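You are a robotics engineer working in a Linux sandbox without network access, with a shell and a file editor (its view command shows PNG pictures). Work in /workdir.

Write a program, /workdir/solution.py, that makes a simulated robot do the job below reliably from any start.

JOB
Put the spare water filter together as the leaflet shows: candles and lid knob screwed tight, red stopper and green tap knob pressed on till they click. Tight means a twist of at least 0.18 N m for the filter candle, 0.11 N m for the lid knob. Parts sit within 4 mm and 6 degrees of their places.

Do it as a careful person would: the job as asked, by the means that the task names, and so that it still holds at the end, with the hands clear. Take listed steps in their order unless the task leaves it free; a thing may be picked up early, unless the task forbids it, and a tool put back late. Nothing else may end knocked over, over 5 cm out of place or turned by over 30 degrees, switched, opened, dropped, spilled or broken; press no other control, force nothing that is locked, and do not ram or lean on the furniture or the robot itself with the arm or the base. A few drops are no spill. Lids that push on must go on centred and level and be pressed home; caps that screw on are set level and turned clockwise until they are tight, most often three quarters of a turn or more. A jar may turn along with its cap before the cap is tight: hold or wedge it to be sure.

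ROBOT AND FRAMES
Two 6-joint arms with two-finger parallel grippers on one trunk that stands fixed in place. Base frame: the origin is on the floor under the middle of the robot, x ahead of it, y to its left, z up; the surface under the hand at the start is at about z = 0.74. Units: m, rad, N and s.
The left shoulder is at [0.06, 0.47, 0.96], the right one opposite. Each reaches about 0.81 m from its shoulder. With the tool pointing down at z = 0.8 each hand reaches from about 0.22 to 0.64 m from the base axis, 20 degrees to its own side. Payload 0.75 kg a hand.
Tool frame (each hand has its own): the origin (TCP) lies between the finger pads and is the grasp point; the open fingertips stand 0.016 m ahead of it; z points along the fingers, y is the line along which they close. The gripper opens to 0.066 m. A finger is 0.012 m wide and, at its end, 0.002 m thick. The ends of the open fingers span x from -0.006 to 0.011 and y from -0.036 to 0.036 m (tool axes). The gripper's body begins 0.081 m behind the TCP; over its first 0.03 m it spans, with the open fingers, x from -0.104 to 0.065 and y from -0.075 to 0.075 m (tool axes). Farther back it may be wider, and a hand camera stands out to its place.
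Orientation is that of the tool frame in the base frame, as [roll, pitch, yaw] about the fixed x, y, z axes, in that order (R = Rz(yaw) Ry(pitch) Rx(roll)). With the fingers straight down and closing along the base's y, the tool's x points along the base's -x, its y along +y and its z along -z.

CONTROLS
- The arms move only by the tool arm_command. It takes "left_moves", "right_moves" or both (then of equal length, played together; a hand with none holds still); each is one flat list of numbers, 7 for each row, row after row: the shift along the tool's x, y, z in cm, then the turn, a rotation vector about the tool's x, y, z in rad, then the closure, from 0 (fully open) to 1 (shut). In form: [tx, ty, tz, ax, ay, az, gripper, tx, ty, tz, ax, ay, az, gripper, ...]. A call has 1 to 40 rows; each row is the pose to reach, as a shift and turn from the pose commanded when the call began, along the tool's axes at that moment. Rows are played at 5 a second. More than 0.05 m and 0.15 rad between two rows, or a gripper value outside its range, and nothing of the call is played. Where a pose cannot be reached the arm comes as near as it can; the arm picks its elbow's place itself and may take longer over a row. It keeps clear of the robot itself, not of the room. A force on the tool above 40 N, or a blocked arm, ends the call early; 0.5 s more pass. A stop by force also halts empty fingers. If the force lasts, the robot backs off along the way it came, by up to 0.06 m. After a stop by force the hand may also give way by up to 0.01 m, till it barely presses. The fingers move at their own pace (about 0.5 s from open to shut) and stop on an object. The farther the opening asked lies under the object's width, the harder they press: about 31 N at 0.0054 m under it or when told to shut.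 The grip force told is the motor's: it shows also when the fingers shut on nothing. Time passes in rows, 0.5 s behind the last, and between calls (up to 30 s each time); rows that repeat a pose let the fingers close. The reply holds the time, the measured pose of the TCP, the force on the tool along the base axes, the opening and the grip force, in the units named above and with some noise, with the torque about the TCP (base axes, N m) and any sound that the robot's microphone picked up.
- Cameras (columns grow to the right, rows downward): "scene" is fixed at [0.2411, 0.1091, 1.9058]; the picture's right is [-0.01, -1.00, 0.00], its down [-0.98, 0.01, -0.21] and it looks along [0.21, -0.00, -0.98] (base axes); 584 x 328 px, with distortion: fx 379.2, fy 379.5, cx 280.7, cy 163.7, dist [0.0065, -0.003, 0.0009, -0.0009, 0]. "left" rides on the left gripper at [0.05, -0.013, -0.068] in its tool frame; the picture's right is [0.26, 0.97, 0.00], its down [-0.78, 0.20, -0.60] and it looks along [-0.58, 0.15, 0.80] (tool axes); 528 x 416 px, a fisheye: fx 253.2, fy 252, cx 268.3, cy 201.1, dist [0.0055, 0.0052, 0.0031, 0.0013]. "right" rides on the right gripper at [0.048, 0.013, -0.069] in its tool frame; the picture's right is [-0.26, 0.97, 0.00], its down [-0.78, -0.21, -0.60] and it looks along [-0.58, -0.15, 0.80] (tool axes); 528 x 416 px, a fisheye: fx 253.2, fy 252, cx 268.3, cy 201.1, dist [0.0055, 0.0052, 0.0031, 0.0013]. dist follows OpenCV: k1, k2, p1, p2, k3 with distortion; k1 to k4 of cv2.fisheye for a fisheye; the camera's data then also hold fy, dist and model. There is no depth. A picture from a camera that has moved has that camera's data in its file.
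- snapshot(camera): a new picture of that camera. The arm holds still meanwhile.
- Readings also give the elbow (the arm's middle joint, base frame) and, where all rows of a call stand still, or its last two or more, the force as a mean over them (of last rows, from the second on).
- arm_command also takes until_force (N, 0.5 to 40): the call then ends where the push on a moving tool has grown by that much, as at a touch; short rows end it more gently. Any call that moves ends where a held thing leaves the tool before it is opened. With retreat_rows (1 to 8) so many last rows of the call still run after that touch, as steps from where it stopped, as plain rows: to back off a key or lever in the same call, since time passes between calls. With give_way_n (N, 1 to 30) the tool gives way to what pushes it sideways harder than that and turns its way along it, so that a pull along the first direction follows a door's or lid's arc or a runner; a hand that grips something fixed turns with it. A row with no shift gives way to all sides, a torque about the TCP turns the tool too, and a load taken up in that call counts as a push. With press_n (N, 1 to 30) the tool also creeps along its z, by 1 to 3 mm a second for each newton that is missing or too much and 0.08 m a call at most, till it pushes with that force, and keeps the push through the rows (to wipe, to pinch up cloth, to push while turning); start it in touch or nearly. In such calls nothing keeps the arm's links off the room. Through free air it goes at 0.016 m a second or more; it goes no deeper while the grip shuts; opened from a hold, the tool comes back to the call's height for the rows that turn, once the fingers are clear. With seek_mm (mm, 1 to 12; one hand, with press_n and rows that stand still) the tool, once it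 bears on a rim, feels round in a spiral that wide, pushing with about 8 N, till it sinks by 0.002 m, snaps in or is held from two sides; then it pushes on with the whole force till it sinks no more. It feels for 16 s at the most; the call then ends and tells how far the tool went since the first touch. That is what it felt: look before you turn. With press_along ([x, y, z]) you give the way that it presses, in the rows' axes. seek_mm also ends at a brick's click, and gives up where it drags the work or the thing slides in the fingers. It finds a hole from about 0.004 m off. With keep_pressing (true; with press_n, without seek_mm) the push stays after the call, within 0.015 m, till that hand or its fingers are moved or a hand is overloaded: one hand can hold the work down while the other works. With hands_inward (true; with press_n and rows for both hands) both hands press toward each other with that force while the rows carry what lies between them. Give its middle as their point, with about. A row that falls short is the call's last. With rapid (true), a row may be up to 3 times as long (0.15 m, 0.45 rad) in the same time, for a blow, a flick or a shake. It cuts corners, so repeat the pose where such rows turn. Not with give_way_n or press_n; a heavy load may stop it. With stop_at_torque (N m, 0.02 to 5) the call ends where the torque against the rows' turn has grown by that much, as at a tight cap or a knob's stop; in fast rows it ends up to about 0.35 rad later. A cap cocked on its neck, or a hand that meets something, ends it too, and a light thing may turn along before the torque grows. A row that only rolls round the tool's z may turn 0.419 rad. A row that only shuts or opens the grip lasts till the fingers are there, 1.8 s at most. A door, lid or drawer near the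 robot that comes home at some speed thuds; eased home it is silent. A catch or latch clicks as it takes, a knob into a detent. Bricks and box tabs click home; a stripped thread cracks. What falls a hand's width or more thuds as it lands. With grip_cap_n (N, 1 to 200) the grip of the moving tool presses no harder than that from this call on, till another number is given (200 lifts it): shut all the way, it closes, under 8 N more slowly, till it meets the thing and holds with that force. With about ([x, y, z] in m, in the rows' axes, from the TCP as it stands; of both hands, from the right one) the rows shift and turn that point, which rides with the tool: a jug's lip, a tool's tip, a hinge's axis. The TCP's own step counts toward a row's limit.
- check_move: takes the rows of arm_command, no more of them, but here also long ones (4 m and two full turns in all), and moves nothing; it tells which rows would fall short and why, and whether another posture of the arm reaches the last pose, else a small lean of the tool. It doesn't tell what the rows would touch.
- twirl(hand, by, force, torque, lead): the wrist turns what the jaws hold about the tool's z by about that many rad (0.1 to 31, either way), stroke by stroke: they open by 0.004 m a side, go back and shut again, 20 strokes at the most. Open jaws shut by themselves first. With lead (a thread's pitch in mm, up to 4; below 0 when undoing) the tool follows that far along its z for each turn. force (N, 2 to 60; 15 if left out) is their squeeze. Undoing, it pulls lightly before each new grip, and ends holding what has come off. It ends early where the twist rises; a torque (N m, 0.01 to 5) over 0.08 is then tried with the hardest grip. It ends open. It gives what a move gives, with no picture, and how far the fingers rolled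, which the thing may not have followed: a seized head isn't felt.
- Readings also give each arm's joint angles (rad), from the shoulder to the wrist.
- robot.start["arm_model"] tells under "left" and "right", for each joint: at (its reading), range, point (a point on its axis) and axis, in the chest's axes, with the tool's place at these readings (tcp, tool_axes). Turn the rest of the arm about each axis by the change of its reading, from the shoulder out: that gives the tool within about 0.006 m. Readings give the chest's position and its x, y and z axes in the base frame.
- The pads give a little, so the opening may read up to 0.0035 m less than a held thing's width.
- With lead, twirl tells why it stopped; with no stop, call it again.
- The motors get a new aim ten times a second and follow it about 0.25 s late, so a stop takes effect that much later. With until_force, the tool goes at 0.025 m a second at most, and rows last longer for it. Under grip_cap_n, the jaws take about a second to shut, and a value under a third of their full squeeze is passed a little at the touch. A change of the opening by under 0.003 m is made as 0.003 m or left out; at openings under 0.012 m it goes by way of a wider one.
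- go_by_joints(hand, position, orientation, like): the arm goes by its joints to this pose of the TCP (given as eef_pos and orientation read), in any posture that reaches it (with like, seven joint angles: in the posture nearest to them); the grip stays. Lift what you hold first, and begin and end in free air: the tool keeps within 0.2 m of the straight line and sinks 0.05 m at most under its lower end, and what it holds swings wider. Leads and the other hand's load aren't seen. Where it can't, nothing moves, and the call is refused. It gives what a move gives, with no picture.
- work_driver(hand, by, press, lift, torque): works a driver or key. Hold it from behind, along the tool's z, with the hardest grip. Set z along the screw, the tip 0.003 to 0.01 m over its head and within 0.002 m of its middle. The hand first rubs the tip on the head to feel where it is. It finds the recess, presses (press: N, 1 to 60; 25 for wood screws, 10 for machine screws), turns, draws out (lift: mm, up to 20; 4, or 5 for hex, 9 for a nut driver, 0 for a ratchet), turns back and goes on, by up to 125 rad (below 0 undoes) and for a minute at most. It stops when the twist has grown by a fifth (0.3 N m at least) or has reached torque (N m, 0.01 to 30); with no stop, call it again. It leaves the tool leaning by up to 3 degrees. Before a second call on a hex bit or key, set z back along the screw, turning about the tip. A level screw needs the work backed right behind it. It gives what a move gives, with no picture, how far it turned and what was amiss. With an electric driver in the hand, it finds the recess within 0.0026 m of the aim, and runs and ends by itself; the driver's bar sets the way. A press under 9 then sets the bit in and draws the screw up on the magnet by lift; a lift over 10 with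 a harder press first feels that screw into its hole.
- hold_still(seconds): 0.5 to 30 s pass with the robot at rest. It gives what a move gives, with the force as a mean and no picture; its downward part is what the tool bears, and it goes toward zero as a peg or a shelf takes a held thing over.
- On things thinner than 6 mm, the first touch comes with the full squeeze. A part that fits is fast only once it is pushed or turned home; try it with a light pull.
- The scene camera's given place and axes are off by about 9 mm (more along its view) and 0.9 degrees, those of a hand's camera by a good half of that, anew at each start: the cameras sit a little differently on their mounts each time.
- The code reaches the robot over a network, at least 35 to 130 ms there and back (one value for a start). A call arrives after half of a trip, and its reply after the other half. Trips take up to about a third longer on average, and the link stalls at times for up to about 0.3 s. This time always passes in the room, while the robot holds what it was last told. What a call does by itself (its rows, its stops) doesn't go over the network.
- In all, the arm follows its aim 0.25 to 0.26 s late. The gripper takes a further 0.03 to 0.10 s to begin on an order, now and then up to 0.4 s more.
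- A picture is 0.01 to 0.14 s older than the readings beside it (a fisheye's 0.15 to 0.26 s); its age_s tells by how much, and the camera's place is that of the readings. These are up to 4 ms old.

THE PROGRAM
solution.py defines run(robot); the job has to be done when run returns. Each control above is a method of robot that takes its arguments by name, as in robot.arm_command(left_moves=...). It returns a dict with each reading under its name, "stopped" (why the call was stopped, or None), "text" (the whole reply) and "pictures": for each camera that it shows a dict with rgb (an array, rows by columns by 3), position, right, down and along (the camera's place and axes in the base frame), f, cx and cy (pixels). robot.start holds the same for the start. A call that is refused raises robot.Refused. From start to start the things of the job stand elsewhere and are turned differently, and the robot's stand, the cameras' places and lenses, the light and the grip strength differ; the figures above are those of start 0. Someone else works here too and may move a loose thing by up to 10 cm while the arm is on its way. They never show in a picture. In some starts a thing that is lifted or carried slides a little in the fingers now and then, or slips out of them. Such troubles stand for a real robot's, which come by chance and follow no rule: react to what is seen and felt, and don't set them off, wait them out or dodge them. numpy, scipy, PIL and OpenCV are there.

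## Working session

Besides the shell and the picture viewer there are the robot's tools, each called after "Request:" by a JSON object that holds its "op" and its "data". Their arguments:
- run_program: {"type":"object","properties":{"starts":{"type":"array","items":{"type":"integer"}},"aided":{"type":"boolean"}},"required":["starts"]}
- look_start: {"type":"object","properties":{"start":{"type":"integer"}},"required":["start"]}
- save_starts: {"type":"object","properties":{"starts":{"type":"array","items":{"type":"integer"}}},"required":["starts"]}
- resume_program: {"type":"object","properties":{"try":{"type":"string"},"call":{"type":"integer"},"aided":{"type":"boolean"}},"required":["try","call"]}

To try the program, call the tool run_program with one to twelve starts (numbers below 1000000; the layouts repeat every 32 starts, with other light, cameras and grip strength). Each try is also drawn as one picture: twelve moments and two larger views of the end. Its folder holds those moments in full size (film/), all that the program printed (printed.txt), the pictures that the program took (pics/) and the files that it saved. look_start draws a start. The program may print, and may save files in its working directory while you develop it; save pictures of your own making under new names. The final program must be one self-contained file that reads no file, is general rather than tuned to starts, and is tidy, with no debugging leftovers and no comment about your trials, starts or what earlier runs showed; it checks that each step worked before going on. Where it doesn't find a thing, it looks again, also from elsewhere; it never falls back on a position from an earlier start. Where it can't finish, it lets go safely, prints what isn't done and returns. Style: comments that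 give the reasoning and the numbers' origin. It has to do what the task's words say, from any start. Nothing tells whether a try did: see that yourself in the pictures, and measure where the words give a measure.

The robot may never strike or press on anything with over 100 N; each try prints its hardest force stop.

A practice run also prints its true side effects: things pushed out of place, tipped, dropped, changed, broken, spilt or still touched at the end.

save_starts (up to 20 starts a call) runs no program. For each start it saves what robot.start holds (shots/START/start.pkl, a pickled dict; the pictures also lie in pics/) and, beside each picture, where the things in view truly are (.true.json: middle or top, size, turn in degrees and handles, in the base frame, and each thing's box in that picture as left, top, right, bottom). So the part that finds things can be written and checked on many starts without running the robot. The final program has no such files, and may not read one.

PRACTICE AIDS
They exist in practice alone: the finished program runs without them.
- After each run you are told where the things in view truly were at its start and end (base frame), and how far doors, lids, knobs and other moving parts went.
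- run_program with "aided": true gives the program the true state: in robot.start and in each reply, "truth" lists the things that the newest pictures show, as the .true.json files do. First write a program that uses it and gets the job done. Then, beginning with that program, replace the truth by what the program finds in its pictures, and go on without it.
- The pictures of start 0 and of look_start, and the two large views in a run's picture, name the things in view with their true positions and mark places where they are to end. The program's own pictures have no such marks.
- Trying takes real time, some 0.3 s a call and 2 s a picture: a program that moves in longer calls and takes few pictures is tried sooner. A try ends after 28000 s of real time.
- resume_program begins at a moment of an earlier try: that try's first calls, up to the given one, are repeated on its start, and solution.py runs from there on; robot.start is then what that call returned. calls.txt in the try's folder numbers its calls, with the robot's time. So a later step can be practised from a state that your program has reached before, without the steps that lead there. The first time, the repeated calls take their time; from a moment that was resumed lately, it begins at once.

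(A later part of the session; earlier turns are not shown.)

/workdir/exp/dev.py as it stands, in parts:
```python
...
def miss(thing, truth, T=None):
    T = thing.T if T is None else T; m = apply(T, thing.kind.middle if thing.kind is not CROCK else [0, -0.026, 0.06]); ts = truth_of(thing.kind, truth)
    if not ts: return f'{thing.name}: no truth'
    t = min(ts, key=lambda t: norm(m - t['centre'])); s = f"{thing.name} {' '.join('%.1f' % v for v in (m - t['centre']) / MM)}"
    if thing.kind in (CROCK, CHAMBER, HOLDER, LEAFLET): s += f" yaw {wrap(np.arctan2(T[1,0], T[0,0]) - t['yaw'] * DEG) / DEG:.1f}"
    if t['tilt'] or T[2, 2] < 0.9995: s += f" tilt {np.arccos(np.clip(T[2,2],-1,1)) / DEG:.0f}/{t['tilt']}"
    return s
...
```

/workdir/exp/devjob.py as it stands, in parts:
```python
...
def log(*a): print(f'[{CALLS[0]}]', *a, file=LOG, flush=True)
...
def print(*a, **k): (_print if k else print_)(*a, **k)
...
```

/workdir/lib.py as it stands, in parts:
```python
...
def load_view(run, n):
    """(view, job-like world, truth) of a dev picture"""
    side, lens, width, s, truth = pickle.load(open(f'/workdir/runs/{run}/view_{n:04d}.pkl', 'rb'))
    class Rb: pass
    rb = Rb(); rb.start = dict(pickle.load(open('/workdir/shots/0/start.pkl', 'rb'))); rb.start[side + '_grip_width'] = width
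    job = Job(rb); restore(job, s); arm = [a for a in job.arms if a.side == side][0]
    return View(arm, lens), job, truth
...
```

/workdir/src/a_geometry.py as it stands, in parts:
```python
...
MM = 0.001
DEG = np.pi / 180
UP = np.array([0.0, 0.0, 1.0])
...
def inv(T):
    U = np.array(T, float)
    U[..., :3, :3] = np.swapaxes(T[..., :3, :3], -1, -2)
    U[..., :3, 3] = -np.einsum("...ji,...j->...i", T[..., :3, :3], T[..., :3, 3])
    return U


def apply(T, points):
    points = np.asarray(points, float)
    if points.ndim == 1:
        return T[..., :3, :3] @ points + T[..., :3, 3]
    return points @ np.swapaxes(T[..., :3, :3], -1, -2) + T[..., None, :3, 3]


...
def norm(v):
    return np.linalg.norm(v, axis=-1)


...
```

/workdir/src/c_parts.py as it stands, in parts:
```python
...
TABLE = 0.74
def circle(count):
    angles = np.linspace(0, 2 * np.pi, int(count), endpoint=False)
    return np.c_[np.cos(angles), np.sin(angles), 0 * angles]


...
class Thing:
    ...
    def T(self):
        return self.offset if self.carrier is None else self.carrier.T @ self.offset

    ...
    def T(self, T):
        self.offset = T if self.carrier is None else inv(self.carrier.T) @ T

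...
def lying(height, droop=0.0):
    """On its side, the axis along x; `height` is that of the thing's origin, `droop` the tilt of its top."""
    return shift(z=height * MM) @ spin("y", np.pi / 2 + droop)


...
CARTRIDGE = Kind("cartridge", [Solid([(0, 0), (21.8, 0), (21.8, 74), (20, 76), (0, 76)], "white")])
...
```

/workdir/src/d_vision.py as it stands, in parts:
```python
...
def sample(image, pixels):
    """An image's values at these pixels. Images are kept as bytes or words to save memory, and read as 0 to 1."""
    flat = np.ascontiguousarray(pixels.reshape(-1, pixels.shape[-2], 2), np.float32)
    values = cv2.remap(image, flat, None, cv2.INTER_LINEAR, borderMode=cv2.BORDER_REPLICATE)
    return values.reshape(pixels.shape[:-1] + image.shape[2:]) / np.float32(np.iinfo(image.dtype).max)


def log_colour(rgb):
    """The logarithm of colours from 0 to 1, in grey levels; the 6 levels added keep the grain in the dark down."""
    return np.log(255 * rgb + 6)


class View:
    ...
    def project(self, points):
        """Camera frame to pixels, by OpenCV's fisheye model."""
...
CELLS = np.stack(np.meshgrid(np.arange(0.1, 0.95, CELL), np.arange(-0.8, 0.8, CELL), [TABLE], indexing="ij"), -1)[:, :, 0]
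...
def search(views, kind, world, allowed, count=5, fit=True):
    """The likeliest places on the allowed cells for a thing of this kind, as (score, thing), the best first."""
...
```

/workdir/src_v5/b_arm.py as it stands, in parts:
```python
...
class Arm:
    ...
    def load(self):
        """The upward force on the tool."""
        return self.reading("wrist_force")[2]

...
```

```bash
cd /workdir && cat src/g_job.py; cat exp/full.py; cat exp/devjob.py | head -150
```

```text
# ----------------------------------------------------------------------------
# The job
# ----------------------------------------------------------------------------

class Job(Hands):
    site = None

    def one(self, kind):
        return self.things(kind)[0]

    def loose(self, kind):
        """The thing of this kind that is to be fitted next: the nearest to the right arm, as that clears the way."""
        return min((thing for thing in self.things(kind) if not thing.fitted),
                   key=lambda thing: norm(thing.middle - SHOULDER["right"]))

    def carry_out(self, move, seat=None):
        """Make a move; one that leads to `seat` ends with the thing in the hand. The seat's carrier is looked at first,
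        and by the same arm, so that this arm's errors cancel."""
        target = move.target
        if target.carrier:
            self.confirm(target.carrier, self.views_of(target.T[:3, 3] + 0.015 * UP, 2, 0.13, [move.arm]))
        self.take(move)
        if target is not seat:
            self.set_down(move.arm, target)

    def bring(self, thing, seat, depth):
        """Bring a thing over a seat that takes it `depth` deep. Returns the arm that holds it, and the seat as turned."""
        for _ in range(8):
            self.carry_out(self.next_move(thing, seat), seat)
            if thing.arm:
                return thing.arm, self.hover(thing.arm, seat, depth)
        raise Mishap(f"the {thing.name} cannot be brought to its place")

    def insert(self, thing, seat, depth):
        arm, seat = self.bring(thing, seat, depth)
        self.feel_in(arm, seat, depth)
        return arm, seat

    def misfit(self, thing, seat):
        """The pose of a thing in its seat's frame, from two looks at it and its carrier."""
        views = self.views_of(apply(thing.T, thing.kind.height * UP), 2)
        self.sighted(seat.carrier, views, JUST_SEEN, span=0)
        self.confirm(thing, views, ASKEW)
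        return inv(seat.T) @ thing.T

    def lay_on(self, thing, seat, depth):
        """Fit a part that only rests on its carrier. Caught on the rim, one side of it would stay 8 mm high or more."""
        self.let_go(*self.insert(thing, seat, depth))
        error = self.misfit(thing, seat)
        if norm(error[:2, 3]) > 3.5 * MM or error[2, 3] > 3.5 * MM or angle_between(error[:3, 2], UP) * thing.kind.reach > 3 * MM:
            raise Mishap(f"the {thing.name} sits askew")
        thing.fitted = True

    def snap_on(self, thing, seat, depth, most):
        arm, seat = self.insert(thing, seat, depth)
        self.press(arm, most)
        self.let_go(arm, seat)
        thing.fitted = thing.fast = True

    def screw_on(self, kind, seat, turns, tight):
        """Screw a part on, or go on with one that a mishap left on its thread: pulling that would lift its carrier."""
        thing = next((thing for thing in self.things(kind) if thing.fitted and not thing.fast), None) or self.loose(kind)
        if thing.fitted:
            arm = self.grasp_in_place(thing).arm
            thing.put(inv(arm.tool) @ thing.T, arm=arm)
            arm.held, thing.hold = thing, HOLDS[kind]
        else:
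            # The thread's mouth centres a part from 2 mm off, but takes it too little deep to feel; the turns will tell.
            arm, seat = self.bring(thing, seat, 9 * MM)
            self.land(arm, seat.T, 9 * MM)
        thing.fitted = True
        try:
            # A part that is tight more than half a turn early is cocked, or the hand has met something.
            thing.fast = self.screw(arm, turns, tight) and thing.turned > 2 * np.pi * (turns - 0.5)
            if not thing.fast:
                self.unscrew(arm, turns)
                thing.fitted = False
                raise Mishap(f"the {thing.name} did not run true on its thread")
        finally:
            if thing.fitted:
                self.let_go(arm, seat)

    # The steps

    def place_crock(self):
        """The crock stands too far out for a hand to point down over it, and is too heavy to lift: it is drawn nearer.
        While its rim is free, this also brings it back if somebody has moved it."""
        crock = self.one(CROCK)
        if crock.marks is CROCK.marks:
            self.orient(crock)
        if self.site is None:
            self.site = self.choose_site(crock)
        for _ in range(20):
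            if norm((crock.T[:3, 3] - self.site)[:2]) < (0.025 if crock.fitted else 0.012):
                crock.fitted = True
                return
            hindrances = self.in_the_way(crock, self.site)
            if hindrances:
                thing, takers, allowed = hindrances[0]
                self.carry_out(self.next_move(thing, takers=takers, keep_clear=allowed))
            else:
                self.drag(crock)
        raise Mishap("the crock does not come to the building site")

    def drag(self, crock):
        move, leg = self.drag_leg(crock, self.site)
        self.grasp(move)
        self.haul(move, crock, shift(*np.outer(leg, np.linspace(0, 1, int(norm(leg) / 0.04) + 2)[1:])))
        self.orient(crock)

    def fit_tap_knob(self):
        self.place_crock()
        # It clicks at about 16 N; from 22 N on, a push on the tap tips the crock.
        self.snap_on(self.loose(TAP_KNOB), Seat(self.one(CROCK), PEG), 7 * MM, most=20)

    def fit_cartridge(self):
        self.place_crock()
        self.lay_on(self.loose(CARTRIDGE), Seat(self.one(CROCK), shift(z=0.022)), 13 * MM)

    def fit_collar(self):
        self.place_crock()
        collar = self.loose(COLLAR)
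        self.lay_on(collar, Seat(self.one(CROCK), shift(z=0.112)), 8 * MM)
        collar.offset = shift(*collar.offset[:3, 3])  # it is round, so it can hand the crock's turn on to the chamber

    def fit_chamber(self):
        chamber = self.loose(CHAMBER)
        if chamber.marks is CHAMBER.marks:
            self.orient(chamber)
        self.lay_on(chamber, Seat(self.one(COLLAR), shift(z=0.0097), keyed=True), 10 * MM)

    def off_centre(self, thing):
        """The chamber's or the lid's shift and turn in the crock's frame. All of the filter is fitted to the same
        pictures, so that the arm's errors cancel; those at the tap tell the crock's turn."""
        crock = self.one(CROCK)
        views = self.views_of(apply(crock.T, PEG[:3, 3]), 2)
        self.confirm(crock, views)
        views += self.views_of(apply(thing.T, 0.05 * UP), 2, 0.16)
        self.confirm(thing, views, NEARBY * [1, 1, 1, 1, 1, 3])
        stack = [part for kind in (CROCK, COLLAR, CHAMBER, LID) for part in self.things(kind) if part.fitted]
        adjust(views, dict.fromkeys(stack, NEARBY * [1, 1, 1, 0.1, 0.1, 1]), self.world, (3, 2, 2))
        return untwist(inv(crock.T) @ thing.T) * [1, 1, 0, 0, 0, thing.kind is CHAMBER]

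    def square_up(self, kind, handle, slack):
        """The chamber has 3 mm of play on the collar and turns freely, and screwing shifts it. Slide it, or the lid and
        it along with that, to within `slack` of the crock's axis and 3 degrees of the tap's line."""
        crock, thing = self.one(CROCK), self.one(kind)
        for attempt in range(5):
            error = self.off_centre(thing)
            # A haul is good to 1 mm only, so with each try a little more is put up with.
            if norm(error[:2]) < slack + 0.3 * MM * attempt and abs(error[5]) < (3 + 0.4 * attempt) * DEG:
                return
            move = self.grasp_in_place(self.one(handle))
            axis, back = shift(*thing.T[:3, 3]), -crock.T[:3, :3] @ error[:3]
            shares = np.linspace(0, 1, int(abs(error[5]) / 0.1) + 2)[1:]
            self.haul(move, thing, shift(*np.outer(back, shares)) @ axis @ spin("z", -error[5] * shares) @ inv(axis))
        raise Mishap(f"the {thing.name} does not come into line with the crock")

    def fit_stopper(self):
        # It clicks at about 21 N.
        self.snap_on(self.loose(STOPPER), Seat(self.one(CHAMBER), STOPPER_HOLE @ shift(z=0.0038)), 6 * MM, most=28)

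    def fit_seal(self, socket):
        seal = self.loose(SEAL)
        arm, seat = self.insert(seal, Seat(self.one(CHAMBER), socket @ shift(z=0.003)), 7.5 * MM)
        self.let_go(arm, seat)
        views = self.views_of(seal.middle, 2)
        self.sighted(seat.carrier, views, JUST_SEEN, span=0)
        # Black shows badly in the chamber's shade, so the edges decide; a bare socket's rim gives a third of them.
        self.sighted(seal, views, JUST_SEEN, span=0, least=-1)
        if support(views, seal, self.world) < 0.55:
            self.find_again(seal)
            raise Mishap("the seal does not lie round its socket")
        seal.fitted = True

    def fit_candle(self, socket):
        # The twist reads up to 0.1 N m high, so both screws are made that much tighter than asked.
        self.screw_on(CANDLE, Seat(self.one(CHAMBER), socket @ shift(z=0.004)), turns=3, tight=0.3)

    def fit_lid(self):
        self.lay_on(self.loose(LID), Seat(self.one(CHAMBER), shift(z=0.087)), 8 * MM)

    def fit_lid_knob(self):
        self.screw_on(LID_KNOB, Seat(self.one(LID), shift(z=0.034)), turns=4, tight=0.22)

    def steps(self):
        """The leaflet's steps, in its order."""
        return [("find the parts", self.survey), ("place the crock", self.place_crock),
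                ("press the tap knob on", self.fit_tap_knob), ("put the cartridge in", self.fit_cartridge),
                ("put the collar on", self.fit_collar), ("put the upper chamber on", self.fit_chamber),
                ("line the upper chamber up", lambda: self.square_up(CHAMBER, CHAMBER, 4 * MM)),
                ("press the stopper in", self.fit_stopper),
                ("put the first seal on", lambda: self.fit_seal(SOCKETS[0])),
                ("put the second seal on", lambda: self.fit_seal(SOCKETS[1])),
                ("screw the first candle in", lambda: self.fit_candle(SOCKETS[0])),
                ("screw the second candle in", lambda: self.fit_candle(SOCKETS[1])),
                ("line the upper chamber up again", lambda: self.square_up(CHAMBER, CHAMBER, 1.8 * MM)),
                ("put the lid on", self.fit_lid), ("screw the lid knob on", self.fit_lid_knob),
                ("centre the lid", lambda: self.square_up(LID, LID_KNOB, 2.4 * MM)),
                ("take the hands away", lambda: [self.park(arm) for arm in self.arms])]

    def persist(self, step):
        """Do a step; after a mishap, free the hands and begin it anew."""
        for attempt in range(8):
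            try:
                if attempt:
                    self.free_hands()
                if attempt == 3:
                    self.take_stock()
                return step()
            except Mishap as mishap:
                print(f"{mishap}; trying again")
        raise Trouble("it went wrong too often")

    def give_up(self):
        """Put down what the hands hold and take them away. What finds no proper place is set down right where it is."""
        try:
            self.free_hands()
        except (Mishap, Trouble):
            for arm in self.arms:
                if arm.held:
                    drop = apply(arm.tool @ arm.held.T, arm.held.kind.skin)[:, 2].min() - TABLE
                    arm.glide(shift(z=-drop) @ arm.tool, until_force=12)
                    self.let_go(arm, Seat(None, arm.tool @ arm.held.T))
        for arm in self.arms:
            self.park(arm)


def run(robot):
    job = Job(robot)
    steps = job.steps()
    try:
        while steps:
            job.persist(steps[0][1])
            steps.pop(0)
        print("The filter is put together.")
    except Exception as trouble:  # whatever it is, the hands must not stay on the work
        print(f"Giving up: {trouble}. Not done: {'; '.join(name for name, _ in steps)}.")
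        try:
            job.give_up()
        except Exception as more:
            print(f"The hands could not be taken away: {more}.")
def run(robot): whole(robot)


# ---- dev wrapper: logging and checkpoints
import os, time, traceback
KINDS = {k.name: k for k in (CROCK, CHAMBER, LID, COLLAR, CARTRIDGE, SEAL, TAP_KNOB, LID_KNOB, STOPPER, CANDLE, HOLDER, LEAFLET)}
ALL_HOLDS = [h for k in HOLDS for h in [HOLDS[k]] + PINCHES.get(k, [])]
def state_of(job):
    W = job.world
    return dict(arms=[{k: v for k, v in a.__dict__.items() if k not in ('link', 'held')} for a in job.arms], calls=CALLS[0],
                things=[(t.name, {k: v for k, v in t.__dict__.items() if k not in ('kind', 'arm', 'marks', 'carrier', 'hold')}, t.arm and t.arm.side, len(t.marks) > len(t.kind.marks),
                         t.carrier and W.index(t.carrier), t.hold and ALL_HOLDS.index(t.hold)) for t in W],
                rest={k: v for k, v in job.__dict__.items() if k in ('table', 'site')})
def restore(job, s):
    for a, d in zip(job.arms, s['arms']): a.__dict__.update(d); a.held = None; a.aim = a.aim - a.__dict__.pop('sag', 0)
    job.world = []; job.__dict__.update(s['rest'])
    for n, d, side, keyed, carrier, hold in s['things']:
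        t = Thing(KINDS[n], np.eye(4)); t.__dict__.update(d); job.world.append(t); t.hold = None if hold is None else ALL_HOLDS[hold]
        if keyed: t.marks = t.kind.marks + t.kind.keys
        if side: t.arm = [a for a in job.arms if a.side == side][0]; t.arm.held = t
    for t, e in zip(job.world, s['things']): t.carrier = None if e[4] is None else job.world[e[4]]
# ---- end of shared part
LOG = open('log.txt', 'w'); CALLS = [0]; T0 = time.time(); SPENT = [0.0]
def log(*a): print(f'[{CALLS[0]}]', *a, file=LOG, flush=True)
def print_(*a): log('MISHAP', *a)
_print = print
def print(*a, **k): (_print if k else print_)(*a, **k)
_call = Link.call; LAST = {}
def call(self, control, **k):
    if time.time() - T0 > LIMIT[0]: raise RuntimeError('dev time limit')
    t = time.time(); r = _call(self, control, **k); CALLS[0] += 1; SPENT[0] += time.time() - t
    if r.get('stopped') or control == 'arm_command' and re.sub('stops so far[^|]*', '', extra(r)): log('   >>', control, {a: b for a, b in k.items() if 'moves' not in a}, re.sub('; the commanded pose.*|the force on the tool changed by as much as was asked', '', extra(r)))
    if 'truth' in r:
        now = {}
        for e in r['truth']: now.setdefault(e['name'], []).append(np.array(e['centre']))
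        hands = np.array([r.get(s + '_eef_pos', self.reply[s + '_eef_pos']) for s in ('left', 'right')])
        for n, ps in now.items():
            if n in LAST and len(LAST[n]) == len(ps):
                for p in ps:
                    o = min(LAST[n], key=lambda o: norm(o - p))
                    if norm(o - p) > 0.008 and norm(hands - p).min() > 0.13 and LAST.get('#' + n) == CALLS[0] - 1: log('   MOVED', n, o, p, 'hands', norm(hands - p).round(2))
            LAST[n] = ps; LAST['#' + n] = CALLS[0]
    job = JOB[0]
    for arm in job.arms if job and 'truth' in r and 'left_eef_pos' in r else ():
        t = arm.held; ts = truth_of(t.kind, r['truth']) if t else []
        if ts:
            e = min(ts, key=lambda e: norm(arm.tool[:3, 3] - e['centre'])); p = apply(inv(arm.tool), e['centre'] + GAUGE); o = HELD.get(arm.side)
            if False and o and o[0] is t and norm(o[1] - p) > 3 * MM and arm.closure > 1 - t.hold.width / FULL_OPENING and 'stop_at_torque' not in k: log('   SLID', t.name, ((p - o[1]) / MM).round(1), 'tilt', o[2], e['tilt'], f'w {arm.width / MM:.1f} z {arm.tool[2, 3]:.3f} F {arm.load:.0f}', control, len(k.get(arm.side + '_moves', [])) // 7)
            HELD[arm.side] = (t, p, e['tilt'])
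        elif not t: HELD[arm.side] = None
    return r
LIMIT = [5400]; JOB = [None]; HELD = {}; GAUGE = np.zeros(3)
Link.call = call
def gauge(job):
    tt = job.link.reply.get('truth', [])
    d = [t.middle - min((e['centre'] for e in truth_of(t.kind, tt)), key=lambda c: norm(t.middle - c)) for t in job.world if t.kind not in (CROCK, LEAFLET) and truth_of(t.kind, tt)]
    if d and not GAUGE.any(): GAUGE[:2] = np.median(d, 0)[:2]; log('GAUGE', GAUGE)
def checkpoint(job, name):
    gauge(job)
    pickle.dump(state_of(job), open(f'ck_{name}.pkl', 'wb')); log('CHECKPOINT', name, f't={job.link.reply["time"]:.0f} real={time.time() - T0:.0f} in calls={SPENT[0]:.0f} cpu={time.process_time():.0f} mem={__import__("resource").getrusage(0).ru_maxrss // 1024}')
def resume(job, path):
    s = pickle.load(open('/workdir/runs/' + path, 'rb')); restore(job, s); CALLS[0] = s['calls']
def where(job, thing):
    T = thing.T if thing.arm is None else thing.arm.tool @ thing.T
    T = shift(*-GAUGE) @ T
    return miss(thing, job.link.reply['truth'], T) if 'truth' in job.link.reply else thing.name
_look = Hands.look
def look(self, arm):
    v = _look(self, arm)
    pickle.dump((arm.side, v.lens, arm.width, state_of(self), self.link.reply.get('truth')), open(f'view_{CALLS[0]:04d}.pkl', 'wb')); v.n = CALLS[0]
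    return v
Hands.look = look
_sighted = Hands.sighted
def sighted(self, thing, views, *a, **k):
    before = thing.T; r = _sighted(self, thing, views, *a, **k); d = inv(before) @ thing.T
    log(f'  saw {"held " if thing.arm else ""}{where(self, thing)} score {thing.score:.2f} n {thing.in_sight:.0f} moved {norm(thing.middle - apply(before, thing.kind.middle)) / MM:.1f}/{norm(untwist(d)[3:]) / DEG:.1f}')
    return r
Hands.sighted = sighted
def traced(name, show=lambda self, r, *a, **k: ''):
    f = getattr(Job, name)
    def g(self, *a, **k):
        r = f(self, *a, **k); log(f' {name} {show(self, r, *a, **k)}'); return r
    setattr(Job, name, g)
def rel(job, thing, carrier):
    """true place of thing's middle in the carrier's true frame, mm"""
    if 'truth' not in job.link.reply: return ''
    tt = job.link.reply['truth']; T = thing.T if thing.arm is None else thing.arm.tool @ thing.T; m = apply(T, thing.kind.middle)
    a = truth_of(thing.kind, tt); c = truth_of(carrier.kind, tt)
    if not a or not c: return 'no truth'
    a = min(a, key=lambda t: norm(m - t['centre'])); C = from_truth(c[0]).T
    return f"{thing.name} in {carrier.name}: {' '.join('%.1f' % v for v in apply(inv(C), a['centre']) / MM)} tilt {a['tilt']} yaw {a['yaw']:.0f}/{c[0]['yaw']:.0f}"
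def stack(job):
    tt = job.link.reply.get('truth', []); c = truth_of(CROCK, tt)
    if not c: return 'no crock in truth'
    C = from_truth(c[0]).T; C[2, 3] = TABLE
    return f"STACK {(C[:2, 3] / MM).round(0)} {c[0]['yaw']} t{c[0]['tilt']} " + ' '.join(f"| {t['name'].split()[-1]} {' '.join('%.0f' % v for v in apply(inv(C), t['centre']) / MM)}" + (f" y{wrap((t['yaw'] - c[0]['yaw']) * DEG) / DEG:.0f}" if 'chamber' in t['name'] else '') + (f" t{t['tilt']}" if t['tilt'] else '')
        for t in tt if t['name'] in NAMES and t is not c[0] and norm((t['centre'] - C[:3, 3])[:2]) < 0.125 and t['centre'][2] > 0.775)
traced('next_move', lambda s, m, *a, **k: f'{m.thing.name} {m.arm.side} {"" if m.hold is HOLDS[m.thing.kind] else "pinch "}lean {lean_of(m.tool) / DEG:.0f} cost {m.cost:.1f} from {m.thing.middle[:2].round(3)} -> {m.target.carrier and m.target.carrier.name} {m.target.T[:3, 3].round(3)}')
traced('grasp', lambda s, r, m: f'{m.thing.name} width {m.arm.width / MM:.1f} tool miss {((m.arm.tool[:3, 3] - m.tool[:3, 3]) / MM).round(1)}')
SEAT = [None]
_hover = Job.hover
def hover(self, arm, seat, depth):
    SEAT[0] = seat; return _hover(self, arm, seat, depth)
Job.hover = hover
traced('lower', lambda s, r, arm, *a, **k: f'{r / MM:.1f} F {arm.load:.0f}' + (f' held {where(s, arm.held)} | {rel(s, arm.held, SEAT[0].carrier) if SEAT[0] and SEAT[0].carrier else ""}' if arm.held else ''))
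_close_on = Job.close_on
def close_on(self, arm, thing, hold):
    a = arm.tool[:3, 3]
    try: _close_on(self, arm, thing, hold)
    finally: log(f' close {thing.name} w {arm.width / MM:.1f} relax moved {((a - RELAX[0]) / MM).round(1)} close moved {((arm.tool[:3, 3] - a) / MM).round(1)} F {arm.load:.0f}')
Job.close_on = close_on
_relax = Arm.relax; RELAX = [0]
def relax(self): RELAX[0] = self.tool[:3, 3]; _relax(self)
Arm.relax = relax
_slide = Job.look_for_slide
def slide(self, arm):
    b = arm.held.T; v = _slide(self, arm)
    if abs(b - arm.held.T).max() > 1e-6: log('  slide accepted', where(self, arm.held))
    return v
Job.look_for_slide = slide
_let_go = Job.let_go
def let_go(self, arm, seat):
    t = arm.held; _let_go(self, arm, seat); log(' let_go', where(self, t), rel(self, t, seat.carrier) if seat.carrier else '')
Job.let_go = let_go
traced('press', lambda s, r, arm, most: f'F {arm.load:.0f}')
traced('drag_leg', lambda s, r, *a: f'{r[0].arm.side} {r[1]}')
traced('misfit', lambda s, e, t, seat: f'{t.name} {(e[:3, 3] / MM).round(1)} tilt {angle_between(e[:3, 2], UP) / DEG:.1f} yaw {np.arctan2(e[1, 0], e[0, 0]) / DEG:.1f} | {rel(s, t, seat.carrier)}')
traced('find_again', lambda s, r, t: where(s, t))
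traced('screw', lambda s, r, arm, *a: f'{r} turned {arm.held.turned:.1f} twist {arm.twist:.3f}')
traced('haul', lambda s, r, arm, t, m: where(s, t))
traced('off_centre', lambda s, r, t: f'{t.name} {(r[:2] / MM).round(1)} {r[5] / DEG:.1f} | {rel(s, t, s.one(CROCK))}')
_turning = Job.turning
def turning(self, arm, centre, angles, *a, **k):
    part = arm.tool @ arm.held.T
    log(f'    turn q5 {arm.q[5]:.2f} twist {arm.twist:.3f} F {np.round(arm.reading("wrist_force")).astype(int)} off {((part[:3, 3] - centre) / MM).round(1)} w {arm.width / MM:.1f} | {rel(self, arm.held, SEAT[0].carrier)}')
    return _turning(self, arm, centre, angles, *a, **k)
Job.turning = turning
def begin(robot):
    """A job, resumed from the checkpoint of /workdir/exp/resume.txt (lines: run/ck) whose time fits, else fresh."""
    job = JOB[0] = Job(robot); job.stage = 0
    if robot.start['time'] > 1:
        S = [(p, pickle.load(open('/workdir/runs/' + p, 'rb'))) for p in open('/workdir/exp/resume.txt').read().split()]
        p = min(S, key=lambda e: sum(abs(d['aim'] - a.q).sum() for d, a in zip(e[1]['arms'], job.arms)))[0]
        resume(job, p); log('resumed', p); job.stage = int(p.split('ck_')[1][:-4]) + 1
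    return job
def whole(robot, last=99):
    job = begin(robot)
    try:
        for k, (name, step) in list(enumerate(job.steps()))[job.stage:last + 1]:
            log('STEP', name); job.persist(step); log(stack(job)); checkpoint(job, k)
        log('DONE')
```

```bash
cd /workdir && cat lib.py && cat exp/drop.py && ls runs/030_start107 | head -30 && grep -n "cartridge" runs/030_start107/log.txt | cut -c1-200
```

```text
import glob
exec(''.join(open(f).read() for f in sorted(glob.glob('/workdir/src/*.py'))+['/workdir/exp/dev.py']))
import os
def load_view(run, n):
    """(view, job-like world, truth) of a dev picture"""
    side, lens, width, s, truth = pickle.load(open(f'/workdir/runs/{run}/view_{n:04d}.pkl', 'rb'))
    class Rb: pass
    rb = Rb(); rb.start = dict(pickle.load(open('/workdir/shots/0/start.pkl', 'rb'))); rb.start[side + '_grip_width'] = width
    job = Job(rb); restore(job, s); arm = [a for a in job.arms if a.side == side][0]
    return View(arm, lens), job, truth
_d = open('/workdir/exp/devjob.py').read()
KINDS = {k.name: k for k in (CROCK, CHAMBER, LID, COLLAR, CARTRIDGE, SEAL, TAP_KNOB, LID_KNOB, STOPPER, CANDLE, HOLDER, LEAFLET)}
exec(_d[_d.index('ALL_HOLDS ='):_d.index('# ---- end of shared')])
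def load_ck(path):
    class Rb: pass
    rb = Rb(); rb.start = dict(pickle.load(open('/workdir/shots/0/start.pkl', 'rb'))); job = Job(rb); restore(job, pickle.load(open('/workdir/runs/' + path, 'rb')))
    return job
def survey_of(run):
    fs = sorted(glob.glob(f'/workdir/runs/{run}/view_*.pkl'))[:18]
    class Rb: pass
    rb = Rb(); rb.start = dict(pickle.load(open('/workdir/shots/0/start.pkl', 'rb'))); job = Job(rb); views = []; truth = {}
    for f in fs:
        side, lens, width, s, tt = pickle.load(open(f, 'rb'))
        views.append(View([a for a in job.arms if a.side == side][0], lens))
    from truth import truth as T_
    return job, views, T_(int(run.split('start')[1]) % 32)
def run(robot):
    job = begin(robot); job.survey(); rng = np.random.default_rng(int(abs(robot.start['left_eef_pos'][0]) * 1e4))
    for kind, k in ((TAP_KNOB, 0), (LID_KNOB, 0), (CARTRIDGE, 0), (SEAL, 0), (SEAL, 1), (COLLAR, 0), (LID, 0), (CANDLE, 0), (STOPPER, 0), (CHAMBER, 0)):
        try:
            thing = job.things(kind)[k]; hold = HOLDS[kind]
            move = cheapest(Move(thing, arm, hold, job.costs_at(arm, thing, hold, thing.T, hold.opening), None) for arm in job.arms)
            if move is None: continue
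            arm = move.arm; job.take(move); h = rng.choice([0.05, 0.1, 0.2])
            col = job.column(arm, arm.tool)[:int(h / 0.025) + 1]; arm.follow(col[1:])
            d = np.array([0.36, -0.07, 0]) - arm.tool[:3, 3] * [1, 1, 0]; d = unit(d)
            T = arm.tool; aims = arm.ik(shift(*np.outer(d, [0.005, 0.015, 0.035, 0.05, 0.06, 0.06])) @ T); c = arm.closure; o = 1 - hold.opening / FULL_OPENING
            if not np.isfinite(aims).all(): aims = np.array([arm.aim] * 6)
            p0 = (arm.tool @ thing.T)[:3, 3]
            arm.play(aims, [c, o, o, o, o, o]); arm.held = None; thing.put(shift(*p0[:2], TABLE) @ kind.rests[0])
            job.link.call('hold_still', seconds=8); s = job.link.call('snapshot', camera='scene')
            ts = truth_of(kind, s.get('truth', [])); others = [t.middle for t in job.things(kind) if t is not thing]
            ts = [t for t in ts if all(norm(o - t['centre']) > 0.015 for o in others)]
            log('DROP', kind.name, f'h {p0[2] - TABLE:.2f} lean {lean_of(T) / DEG:.0f}', [(np.round(np.array(t['centre']) - [p0[0], p0[1], TABLE], 3), t['tilt']) for t in ts], job.link.sounds[-2:]); job.link.sounds.clear()
            if ts and ts[0]['centre'][2] > 0.7:
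                c = np.array(ts[0]['centre']); thing.T = shift(*(c - thing.middle)[:2]) @ thing.T
                if ts[0]['tilt'] > 8 and kind not in (CANDLE, STOPPER):
                    job.views_of(c, 3, 0.15); log('VIEWS', kind.name, ts[0])
        except (Mishap, Trouble) as m:
            log('SKIP', kind.name, m)
            try: job.free_hands()
            except (Mishap, Trouble): pass
calls.txt
film
film.png
log.txt
pics
printed.txt
solution.py
view_0005.pkl
view_0008.pkl
view_0011.pkl
view_0014.pkl
view_0017.pkl
view_0020.pkl
view_0023.pkl
view_0027.pkl
view_0031.pkl
view_0036.pkl
view_0039.pkl
view_0042.pkl
view_0045.pkl
view_0048.pkl
view_0051.pkl
view_0054.pkl
view_0058.pkl
view_0062.pkl
view_0072.pkl
view_0083.pkl
view_0094.pkl
view_0107.pkl
view_0116.pkl
17:[116]   saw cartridge -3.4 0.2 -0.8 score 0.97 n 97 moved 1.1/0.2
19:[122]  close cartridge w 41.8 relax moved [-0.5  0.2 -0.1] close moved [ 0.2 -0.2 -0. ] F 2
20:[122]  grasp cartridge width 41.8 tool miss [-1.   0.1  0.4]
21:[125]   saw held cartridge -3.6 -0.1 -0.6 tilt 1/1 score 0.95 n 95 moved 0.3/0.9
23:[127]    MOVED mineral cartridge [0.511 0.258 0.998] [0.472 0.276 0.762] hands [0.29 0.87]
24:[129] DROP cartridge h 0.22 lean 1 [(array([-0.034,  0.019,  0.022]), 90)] ['thud']
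25:[142] VIEWS cartridge {'name': 'mineral cartridge', 'centre': [0.472, 0.276, 0.762], 'size': [0.044, 0.044, 0.076], 'yaw': 69.0, 'tilt': 90, 'foot_top_z': [0.731, 0.793]}
```

```bash
cd /workdir && cat exp/dev.py && cat > /tmp/v.py <<'E'
from lib import *
import re
ims=[]
for run in ('105','107','109','112','116'):
    L=open(f'runs/030_start{run}/log.txt').read()
    n=int(re.search(r'\[(\d+)\] VIEWS cartridge',L).group(1))
    fs=[f for f in sorted(glob.glob(f'runs/030_start{run}/view_*.pkl')) if int(f[-8:-4])<=n][-3:]
    row=[]
    for f in fs:
        side,lens,w,s,t=pickle.load(open(f,'rb')); row.append(lens['rgb'][20:300,100:440])
    ims.append(np.hstack(row))
cv2.imwrite('v/a.png',np.vstack(ims)[...,::-1])
E
PYTHONPATH=. python3 /tmp/v.py
```

```text
# ---- development helpers
import pickle
np.set_printoptions(precision=4, suppress=True, linewidth=170)
CAL = {8: {'right': ([0.3, 0, 0.3, -1.5, 2.1, -0.1], [8.5, 0.8, 1.5, -2.2, -0.2, 1.5]), 'left': ([0.9, -0.1, 0.2, -3.2, -1.3, 1.9], [-1.9, -1.8, 0.6, 1.2, 3.7, -3.6])}}
def set_cal(arm, s):
    o, b = CAL[s][arm.side]; arm.offsets = np.radians(o); arm.base = shift(*arm.shoulder) @ twist(np.array(b) * MM) @ shift(*-arm.shoulder)
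def down(p, yaw=0., tilt=0.): return shift(*p) @ spin('z', yaw) @ spin('y', np.pi - tilt)
def tr(link, name): return [t for t in link.reply['truth'] if t['name'] == name]
def brief(link, name): return [(t['centre'], t['yaw'], t['tilt']) for t in tr(link, name)]
def extra(reply):
    return ' | '.join(l for l in reply['text'].split('\n') if not re.match(r'(left_|right_|chest|time|truth|right joints|left joints)', l))[:400]
NAMES = {'water filter leaflet': 'LEAFLET', 'filter crock': 'CROCK', 'upper chamber': 'CHAMBER', 'filter lid': 'LID', 'filter collar': 'COLLAR', 'mineral cartridge': 'CARTRIDGE', 'candle seal': 'SEAL', 'tap knob': 'TAP_KNOB', 'lid knob': 'LID_KNOB', 'blanking stopper': 'STOPPER', 'filter candle': 'CANDLE', 'candle holder': 'HOLDER'}
def truth_of(kind, truth): return [t for t in truth if t['name'] in NAMES and globals()[NAMES[t['name']]] is kind]
def miss(thing, truth, T=None):
    T = thing.T if T is None else T; m = apply(T, thing.kind.middle if thing.kind is not CROCK else [0, -0.026, 0.06]); ts = truth_of(thing.kind, truth)
    if not ts: return f'{thing.name}: no truth'
    t = min(ts, key=lambda t: norm(m - t['centre'])); s = f"{thing.name} {' '.join('%.1f' % v for v in (m - t['centre']) / MM)}"
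    if thing.kind in (CROCK, CHAMBER, HOLDER, LEAFLET): s += f" yaw {wrap(np.arctan2(T[1,0], T[0,0]) - t['yaw'] * DEG) / DEG:.1f}"
    if t['tilt'] or T[2, 2] < 0.9995: s += f" tilt {np.arccos(np.clip(T[2,2],-1,1)) / DEG:.0f}/{t['tilt']}"
    return s
def draw(view, world, S=2, reach=3):
    im = cv2.resize(view.lens['rgb'], None, fx=S, fy=S, interpolation=cv2.INTER_CUBIC)
    for st in [view.outline(t, world) for t in world if t.arm in (None, view.arm)] + [view.finger_outline()]:
        for colour, P, N in st:
            off, _, sight, found = view.edges(colour, P, N, reach)
            for p, s, f in zip(view.project(P), sight, found & (abs(off) < 2)):
                if s: cv2.circle(im, tuple(np.round((p * S + (S - 1) / 2) * 8).astype(int)), 7, (0, 255, 0) if f else (255, 0, 255), -1, cv2.LINE_AA, 3)
    return im[::-1, ::-1]
def sheet(ims, cols, out='/workdir/v/a.png', f=1):
    while len(ims) % cols: ims = ims + [ims[0] * 0]
    W = np.vstack([np.hstack(ims[i:i + cols]) for i in range(0, len(ims), cols)])
    if f != 1: W = cv2.resize(W, None, fx=f, fy=f, interpolation=cv2.INTER_AREA)
    cv2.imwrite(out, W[..., ::-1])
def load_survey(run):
    start, log = pickle.load(open(f'/workdir/runs/{run}/log.pkl', 'rb'))
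    class Rb: pass
    rb = Rb(); rb.start = start; link = Link(rb); arms = {h: Arm(link, h) for h in ('left', 'right')}
    return arms, [View(arms[h], p) for h, p, r in log], log[-1][2]['truth']
def load_old(run, arms=None):
    L = pickle.load(open(f'/workdir/runs/{run}/log.pkl', 'rb'))
    class Rb: pass
    rb = Rb(); rb.start = L[0][1]; link = Link(rb); arms = arms or {h: Arm(link, h) for h in ('left', 'right')}; views = []; r = rb.start
    for e in L:
        if e[0] != 'snap': r = e[-1]
        elif e[1] in arms and r[e[1] + '_grip_width'] > 0.064:
            v = View(arms[e[1]], e[2]['pictures'][e[1]])
            if v.q[4] < 1.95: views.append(v)
    return arms, views, r['truth']
def rectify(view, T, half, res=0.25, gamma=1., tick=10, lines=()):
    a = np.arange(-half[0], half[0], res) + res / 2; b = -(np.arange(-half[1], half[1], res) + res / 2)
    P = np.stack(np.meshgrid(a, b, [0]), -1)[:, :, 0] * MM
    im = (255 * (sample(view.lens['rgb'], view.project(apply(inv(view.camera) @ T, P)))) ** gamma).astype(np.uint8).copy()
    px = lambda x, y: (int(round((x + half[0]) / res)), int(round((half[1] - y) / res)))
    for x in range(-int(half[0]) // tick * tick, int(half[0]) + 1, tick):
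        for y in range(-int(half[1]) // tick * tick, int(half[1]) + 1, tick): cv2.circle(im, px(x, y), 3 if x == y == 0 else 1, (255, 255, 0), -1)
    for l in lines: cv2.polylines(im, [np.array([px(*p) for p in l])], False, (0, 255, 0), 1)
    return im
def from_truth(t):
    k = globals()[NAMES[t['name']]]; T = shift(t['centre'][0], t['centre'][1], t['foot_top_z'][0]) @ spin('z', t['yaw'] * DEG)
    return Thing(k, T @ shift(y=0.026) if k is CROCK else T)Traceback (most recent call last):
  File "/tmp/v.py", line 1, in <module>
    from lib import *
  File "/workdir/lib.py", line 2, in <module>
    exec(''.join(open(f).read() for f in sorted(glob.glob('/workdir/src/*.py'))+['/workdir/exp/dev.py']))
    ~~~~^^^^^^^^^^^^^^^^^^^^^^^^^^^^^^^^^^^^^^^^^^^^^^^^^^^^^^^^^^^^^^^^^^^^^^^^^^^^^^^^^^^^^^^^^^^^^^^^^
  File "<string>", line 3, in <module>
ModuleNotFoundError: No module named 'cv2'
```

View /workdir/v/a.png

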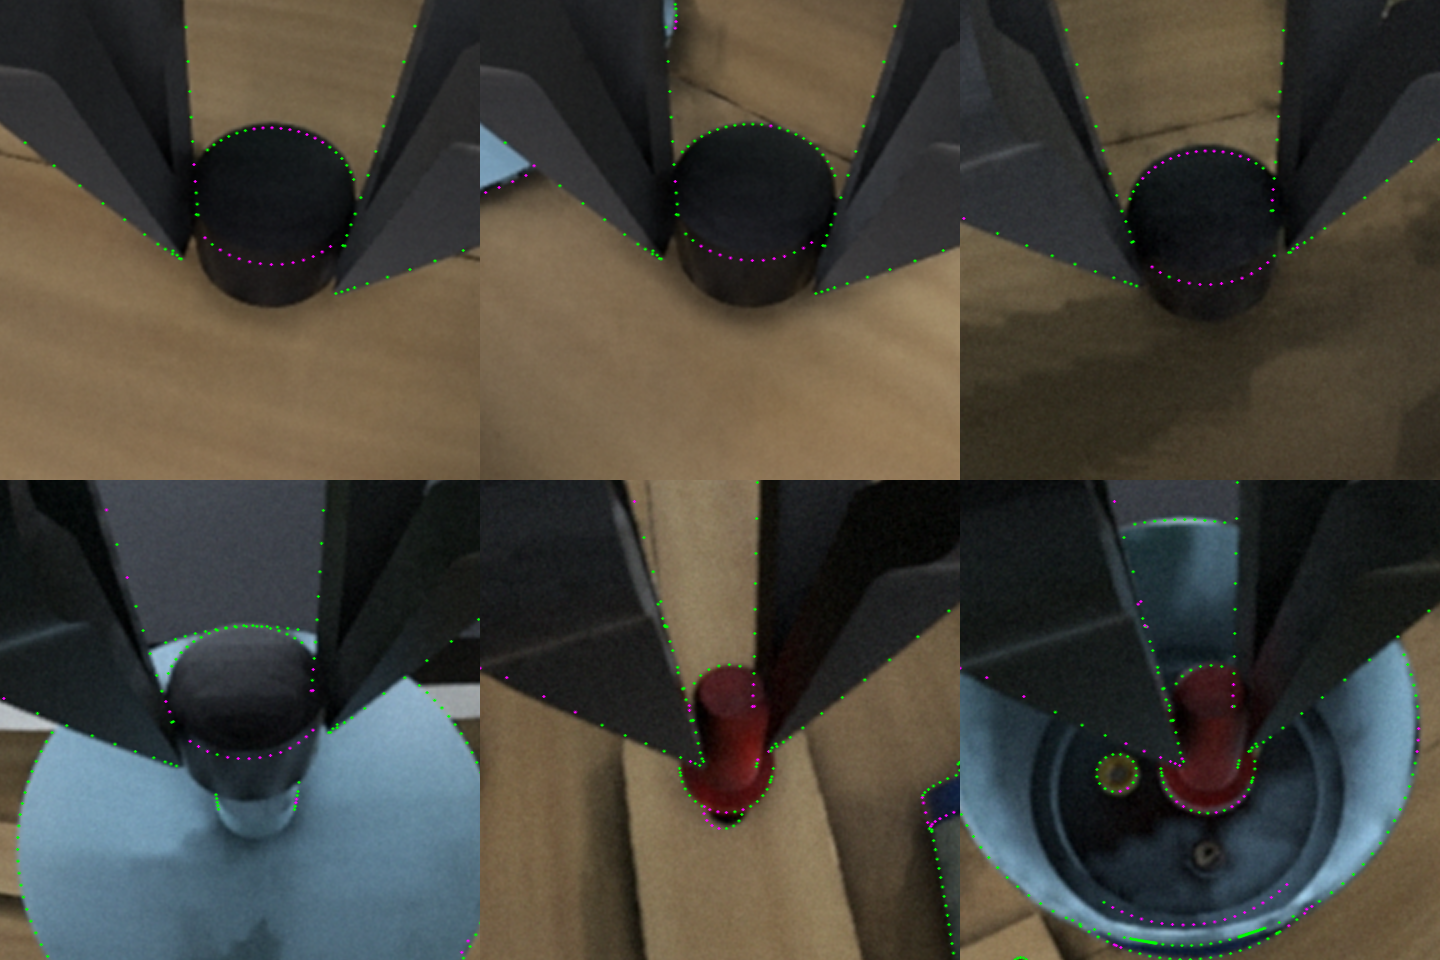

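```bash
cd /workdir && echo $PYTHONPATH; cp /tmp/v.py ./v_tmp.py && python3 v_tmp.py && echo ok
```

```text
ok
```

View /workdir/v/a.png

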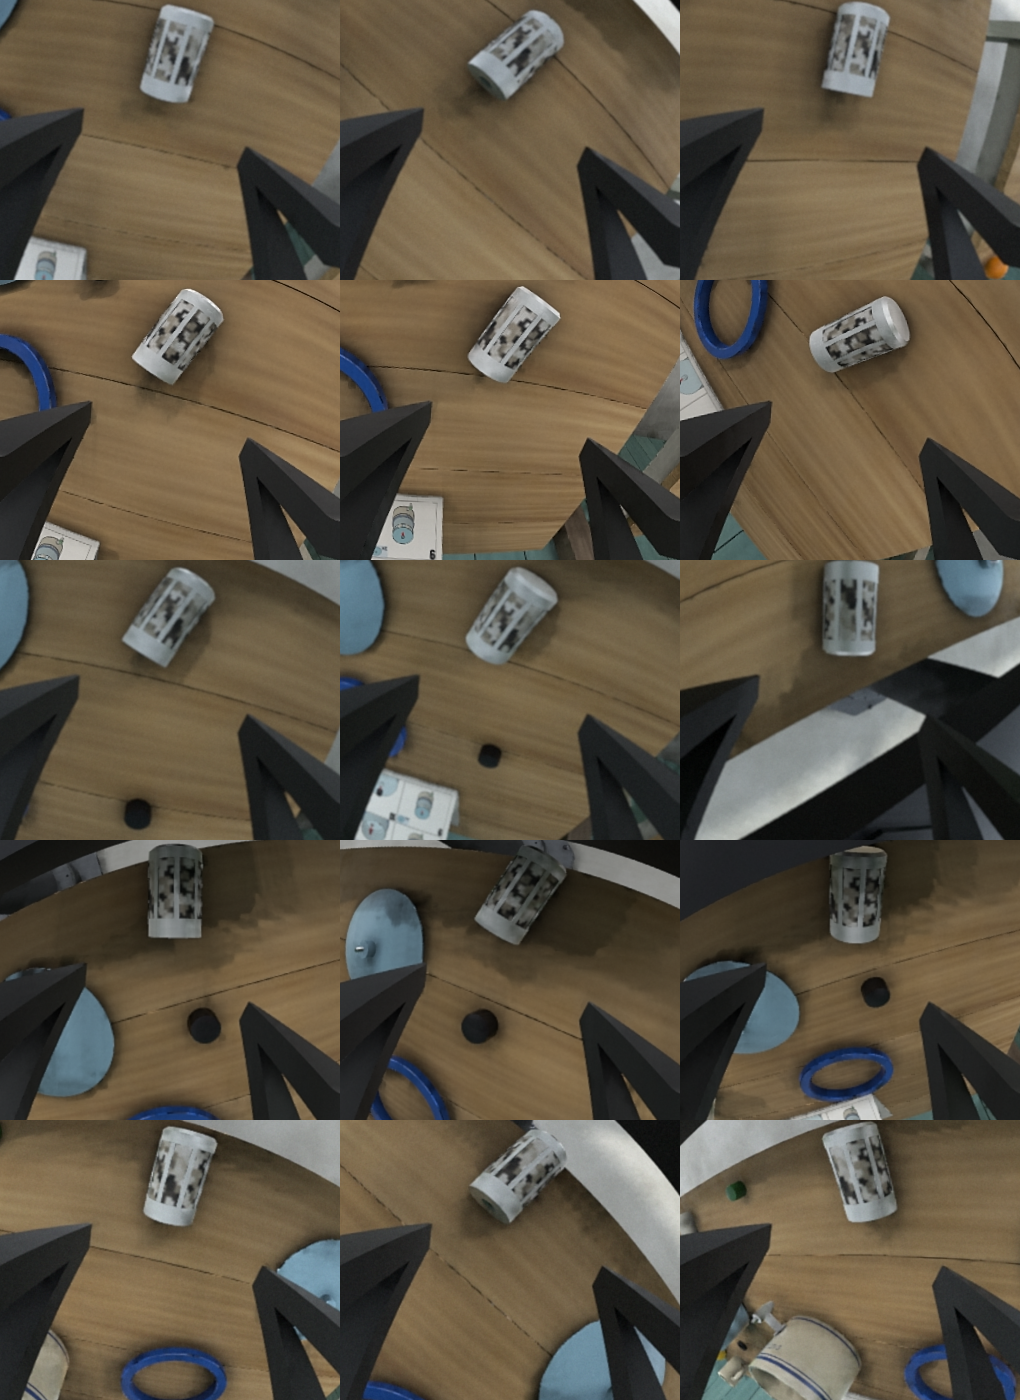

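```bash
cd /workdir && rm v_tmp.py && cat > exp/c1.py <<'E'
from lib import *
import re
CARTRIDGE.rests=[np.eye(4), lying(21.8)]
for run in ('105','107','109','112','116'):
    L=open(f'runs/030_start{run}/log.txt').read()
    m=re.search(r'\[(\d+)\] VIEWS cartridge (.*)',L); n=int(m.group(1)); t=eval(m.group(2))
    ns=[int(f[-8:-4]) for f in sorted(glob.glob(f'runs/030_start{run}/view_*.pkl')) if int(f[-8:-4])<=n][-3:]
    vs=[load_view(f'030_start{run}',k) for k in ns]; job=vs[-1][1]; views=[v[0] for v in vs]
    for v in views: v.arm=[a for a in job.arms if a.side==v.arm.side][0]
    others=[o for o in job.world if o.kind is not CARTRIDGE]
    f=search(views,CARTRIDGE,others,(job.table>5*MM)&(norm(CELLS-np.array(t['centre'])*[1,1,0]-TABLE*UP)<0.2))
    print(run,[(round(s,2),th.lies) for s,th in f[:6]], miss(f[0][1],[t]), np.arctan2(f[0][1].T[1,2],f[0][1].T[0,2])/DEG, t['yaw'])
    th=f[0][1]; out=[]
    for z in list(range(4,20,2))+list(range(58,74,2)):
        ring=apply(th.T,circle(120)*CARTRIDGE.radius+z*MM*UP); top=ring[:,2]>TABLE+0.035; tot=0
        for v in views:
            tone=log_colour(sample(v.rgb,v.project(apply(inv(v.camera),ring)))).mean(-1)
            tot+=abs(tone-np.roll(tone,1))[top].sum()
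        out.append(f'{z}:{tot:.1f}')
    print('   ',*out)
E
python3 exp/c1.py
```

```text
105 [(np.float64(0.83), np.True_), (np.float64(0.83), np.True_), (np.float64(0.82), np.True_), (np.float64(0.82), np.True_), (np.float64(0.29), np.True_), (np.float64(0.26), np.True_)] cartridge -2.6 4.8 0.1 tilt 90/90 179.15114162005344 -91.0
    4:0.9 6:0.8 8:0.8 10:0.7 12:0.8 14:1.1 16:5.8 18:10.9 58:6.7 60:5.0 62:4.6 64:3.0 66:1.2 68:1.1 70:1.1 72:1.1
107 [(np.float64(0.94), np.True_), (np.float64(0.94), np.True_), (np.float64(0.9), np.True_), (np.float64(0.89), np.True_), (np.float64(0.31), np.True_), (np.float64(0.3), np.True_)] cartridge -3.1 -0.7 -0.0 tilt 90/90 158.6603185943832 69.0
    4:1.6 6:1.5 8:1.3 10:1.3 12:1.5 14:1.8 16:11.3 18:13.7 58:10.5 60:8.0 62:10.1 64:6.3 66:1.4 68:1.4 70:1.5 72:1.8
109 [(np.float64(0.84), np.True_), (np.float64(0.82), np.True_), (np.float64(0.81), np.True_), (np.float64(0.62), np.True_), (np.float64(0.31), np.False_), (np.float64(0.3), np.False_)] cartridge 3.9 -2.0 0.1 tilt 90/90 159.02008856064228 -110.0
    4:1.7 6:1.7 8:1.8 10:1.8 12:1.7 14:2.2 16:6.5 18:10.7 58:6.6 60:5.0 62:4.3 64:2.7 66:1.5 68:1.4 70:1.6 72:1.9
112 [(np.float64(0.38), np.True_), (np.float64(0.38), np.True_), (np.float64(0.37), np.True_), (np.float64(0.29), np.True_), (np.float64(0.28), np.True_), (np.float64(0.28), np.True_)] cartridge -62.3 173.0 -0.3 tilt 90/90 90.24054710771281 74.0
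    4:3.0 6:3.0 8:3.0 10:3.1 12:2.9 14:2.9 16:2.8 18:2.9 58:3.1 60:3.0 62:3.0 64:3.0 66:3.0 68:3.0 70:3.5 72:5.3
116 [(np.float64(0.77), np.True_), (np.float64(0.77), np.True_), (np.float64(0.74), np.True_), (np.float64(0.74), np.True_), (np.float64(0.34), np.True_), (np.float64(0.34), np.True_)] cartridge 1.1 3.7 0.1 tilt 90/90 -178.8603306057054 -89.0
    4:1.7 6:1.7 8:1.8 10:1.7 12:1.7 14:2.1 16:10.3 18:13.0 58:5.6 60:4.0 62:4.9 64:3.8 66:1.9 68:1.6 70:2.0 72:2.3
```

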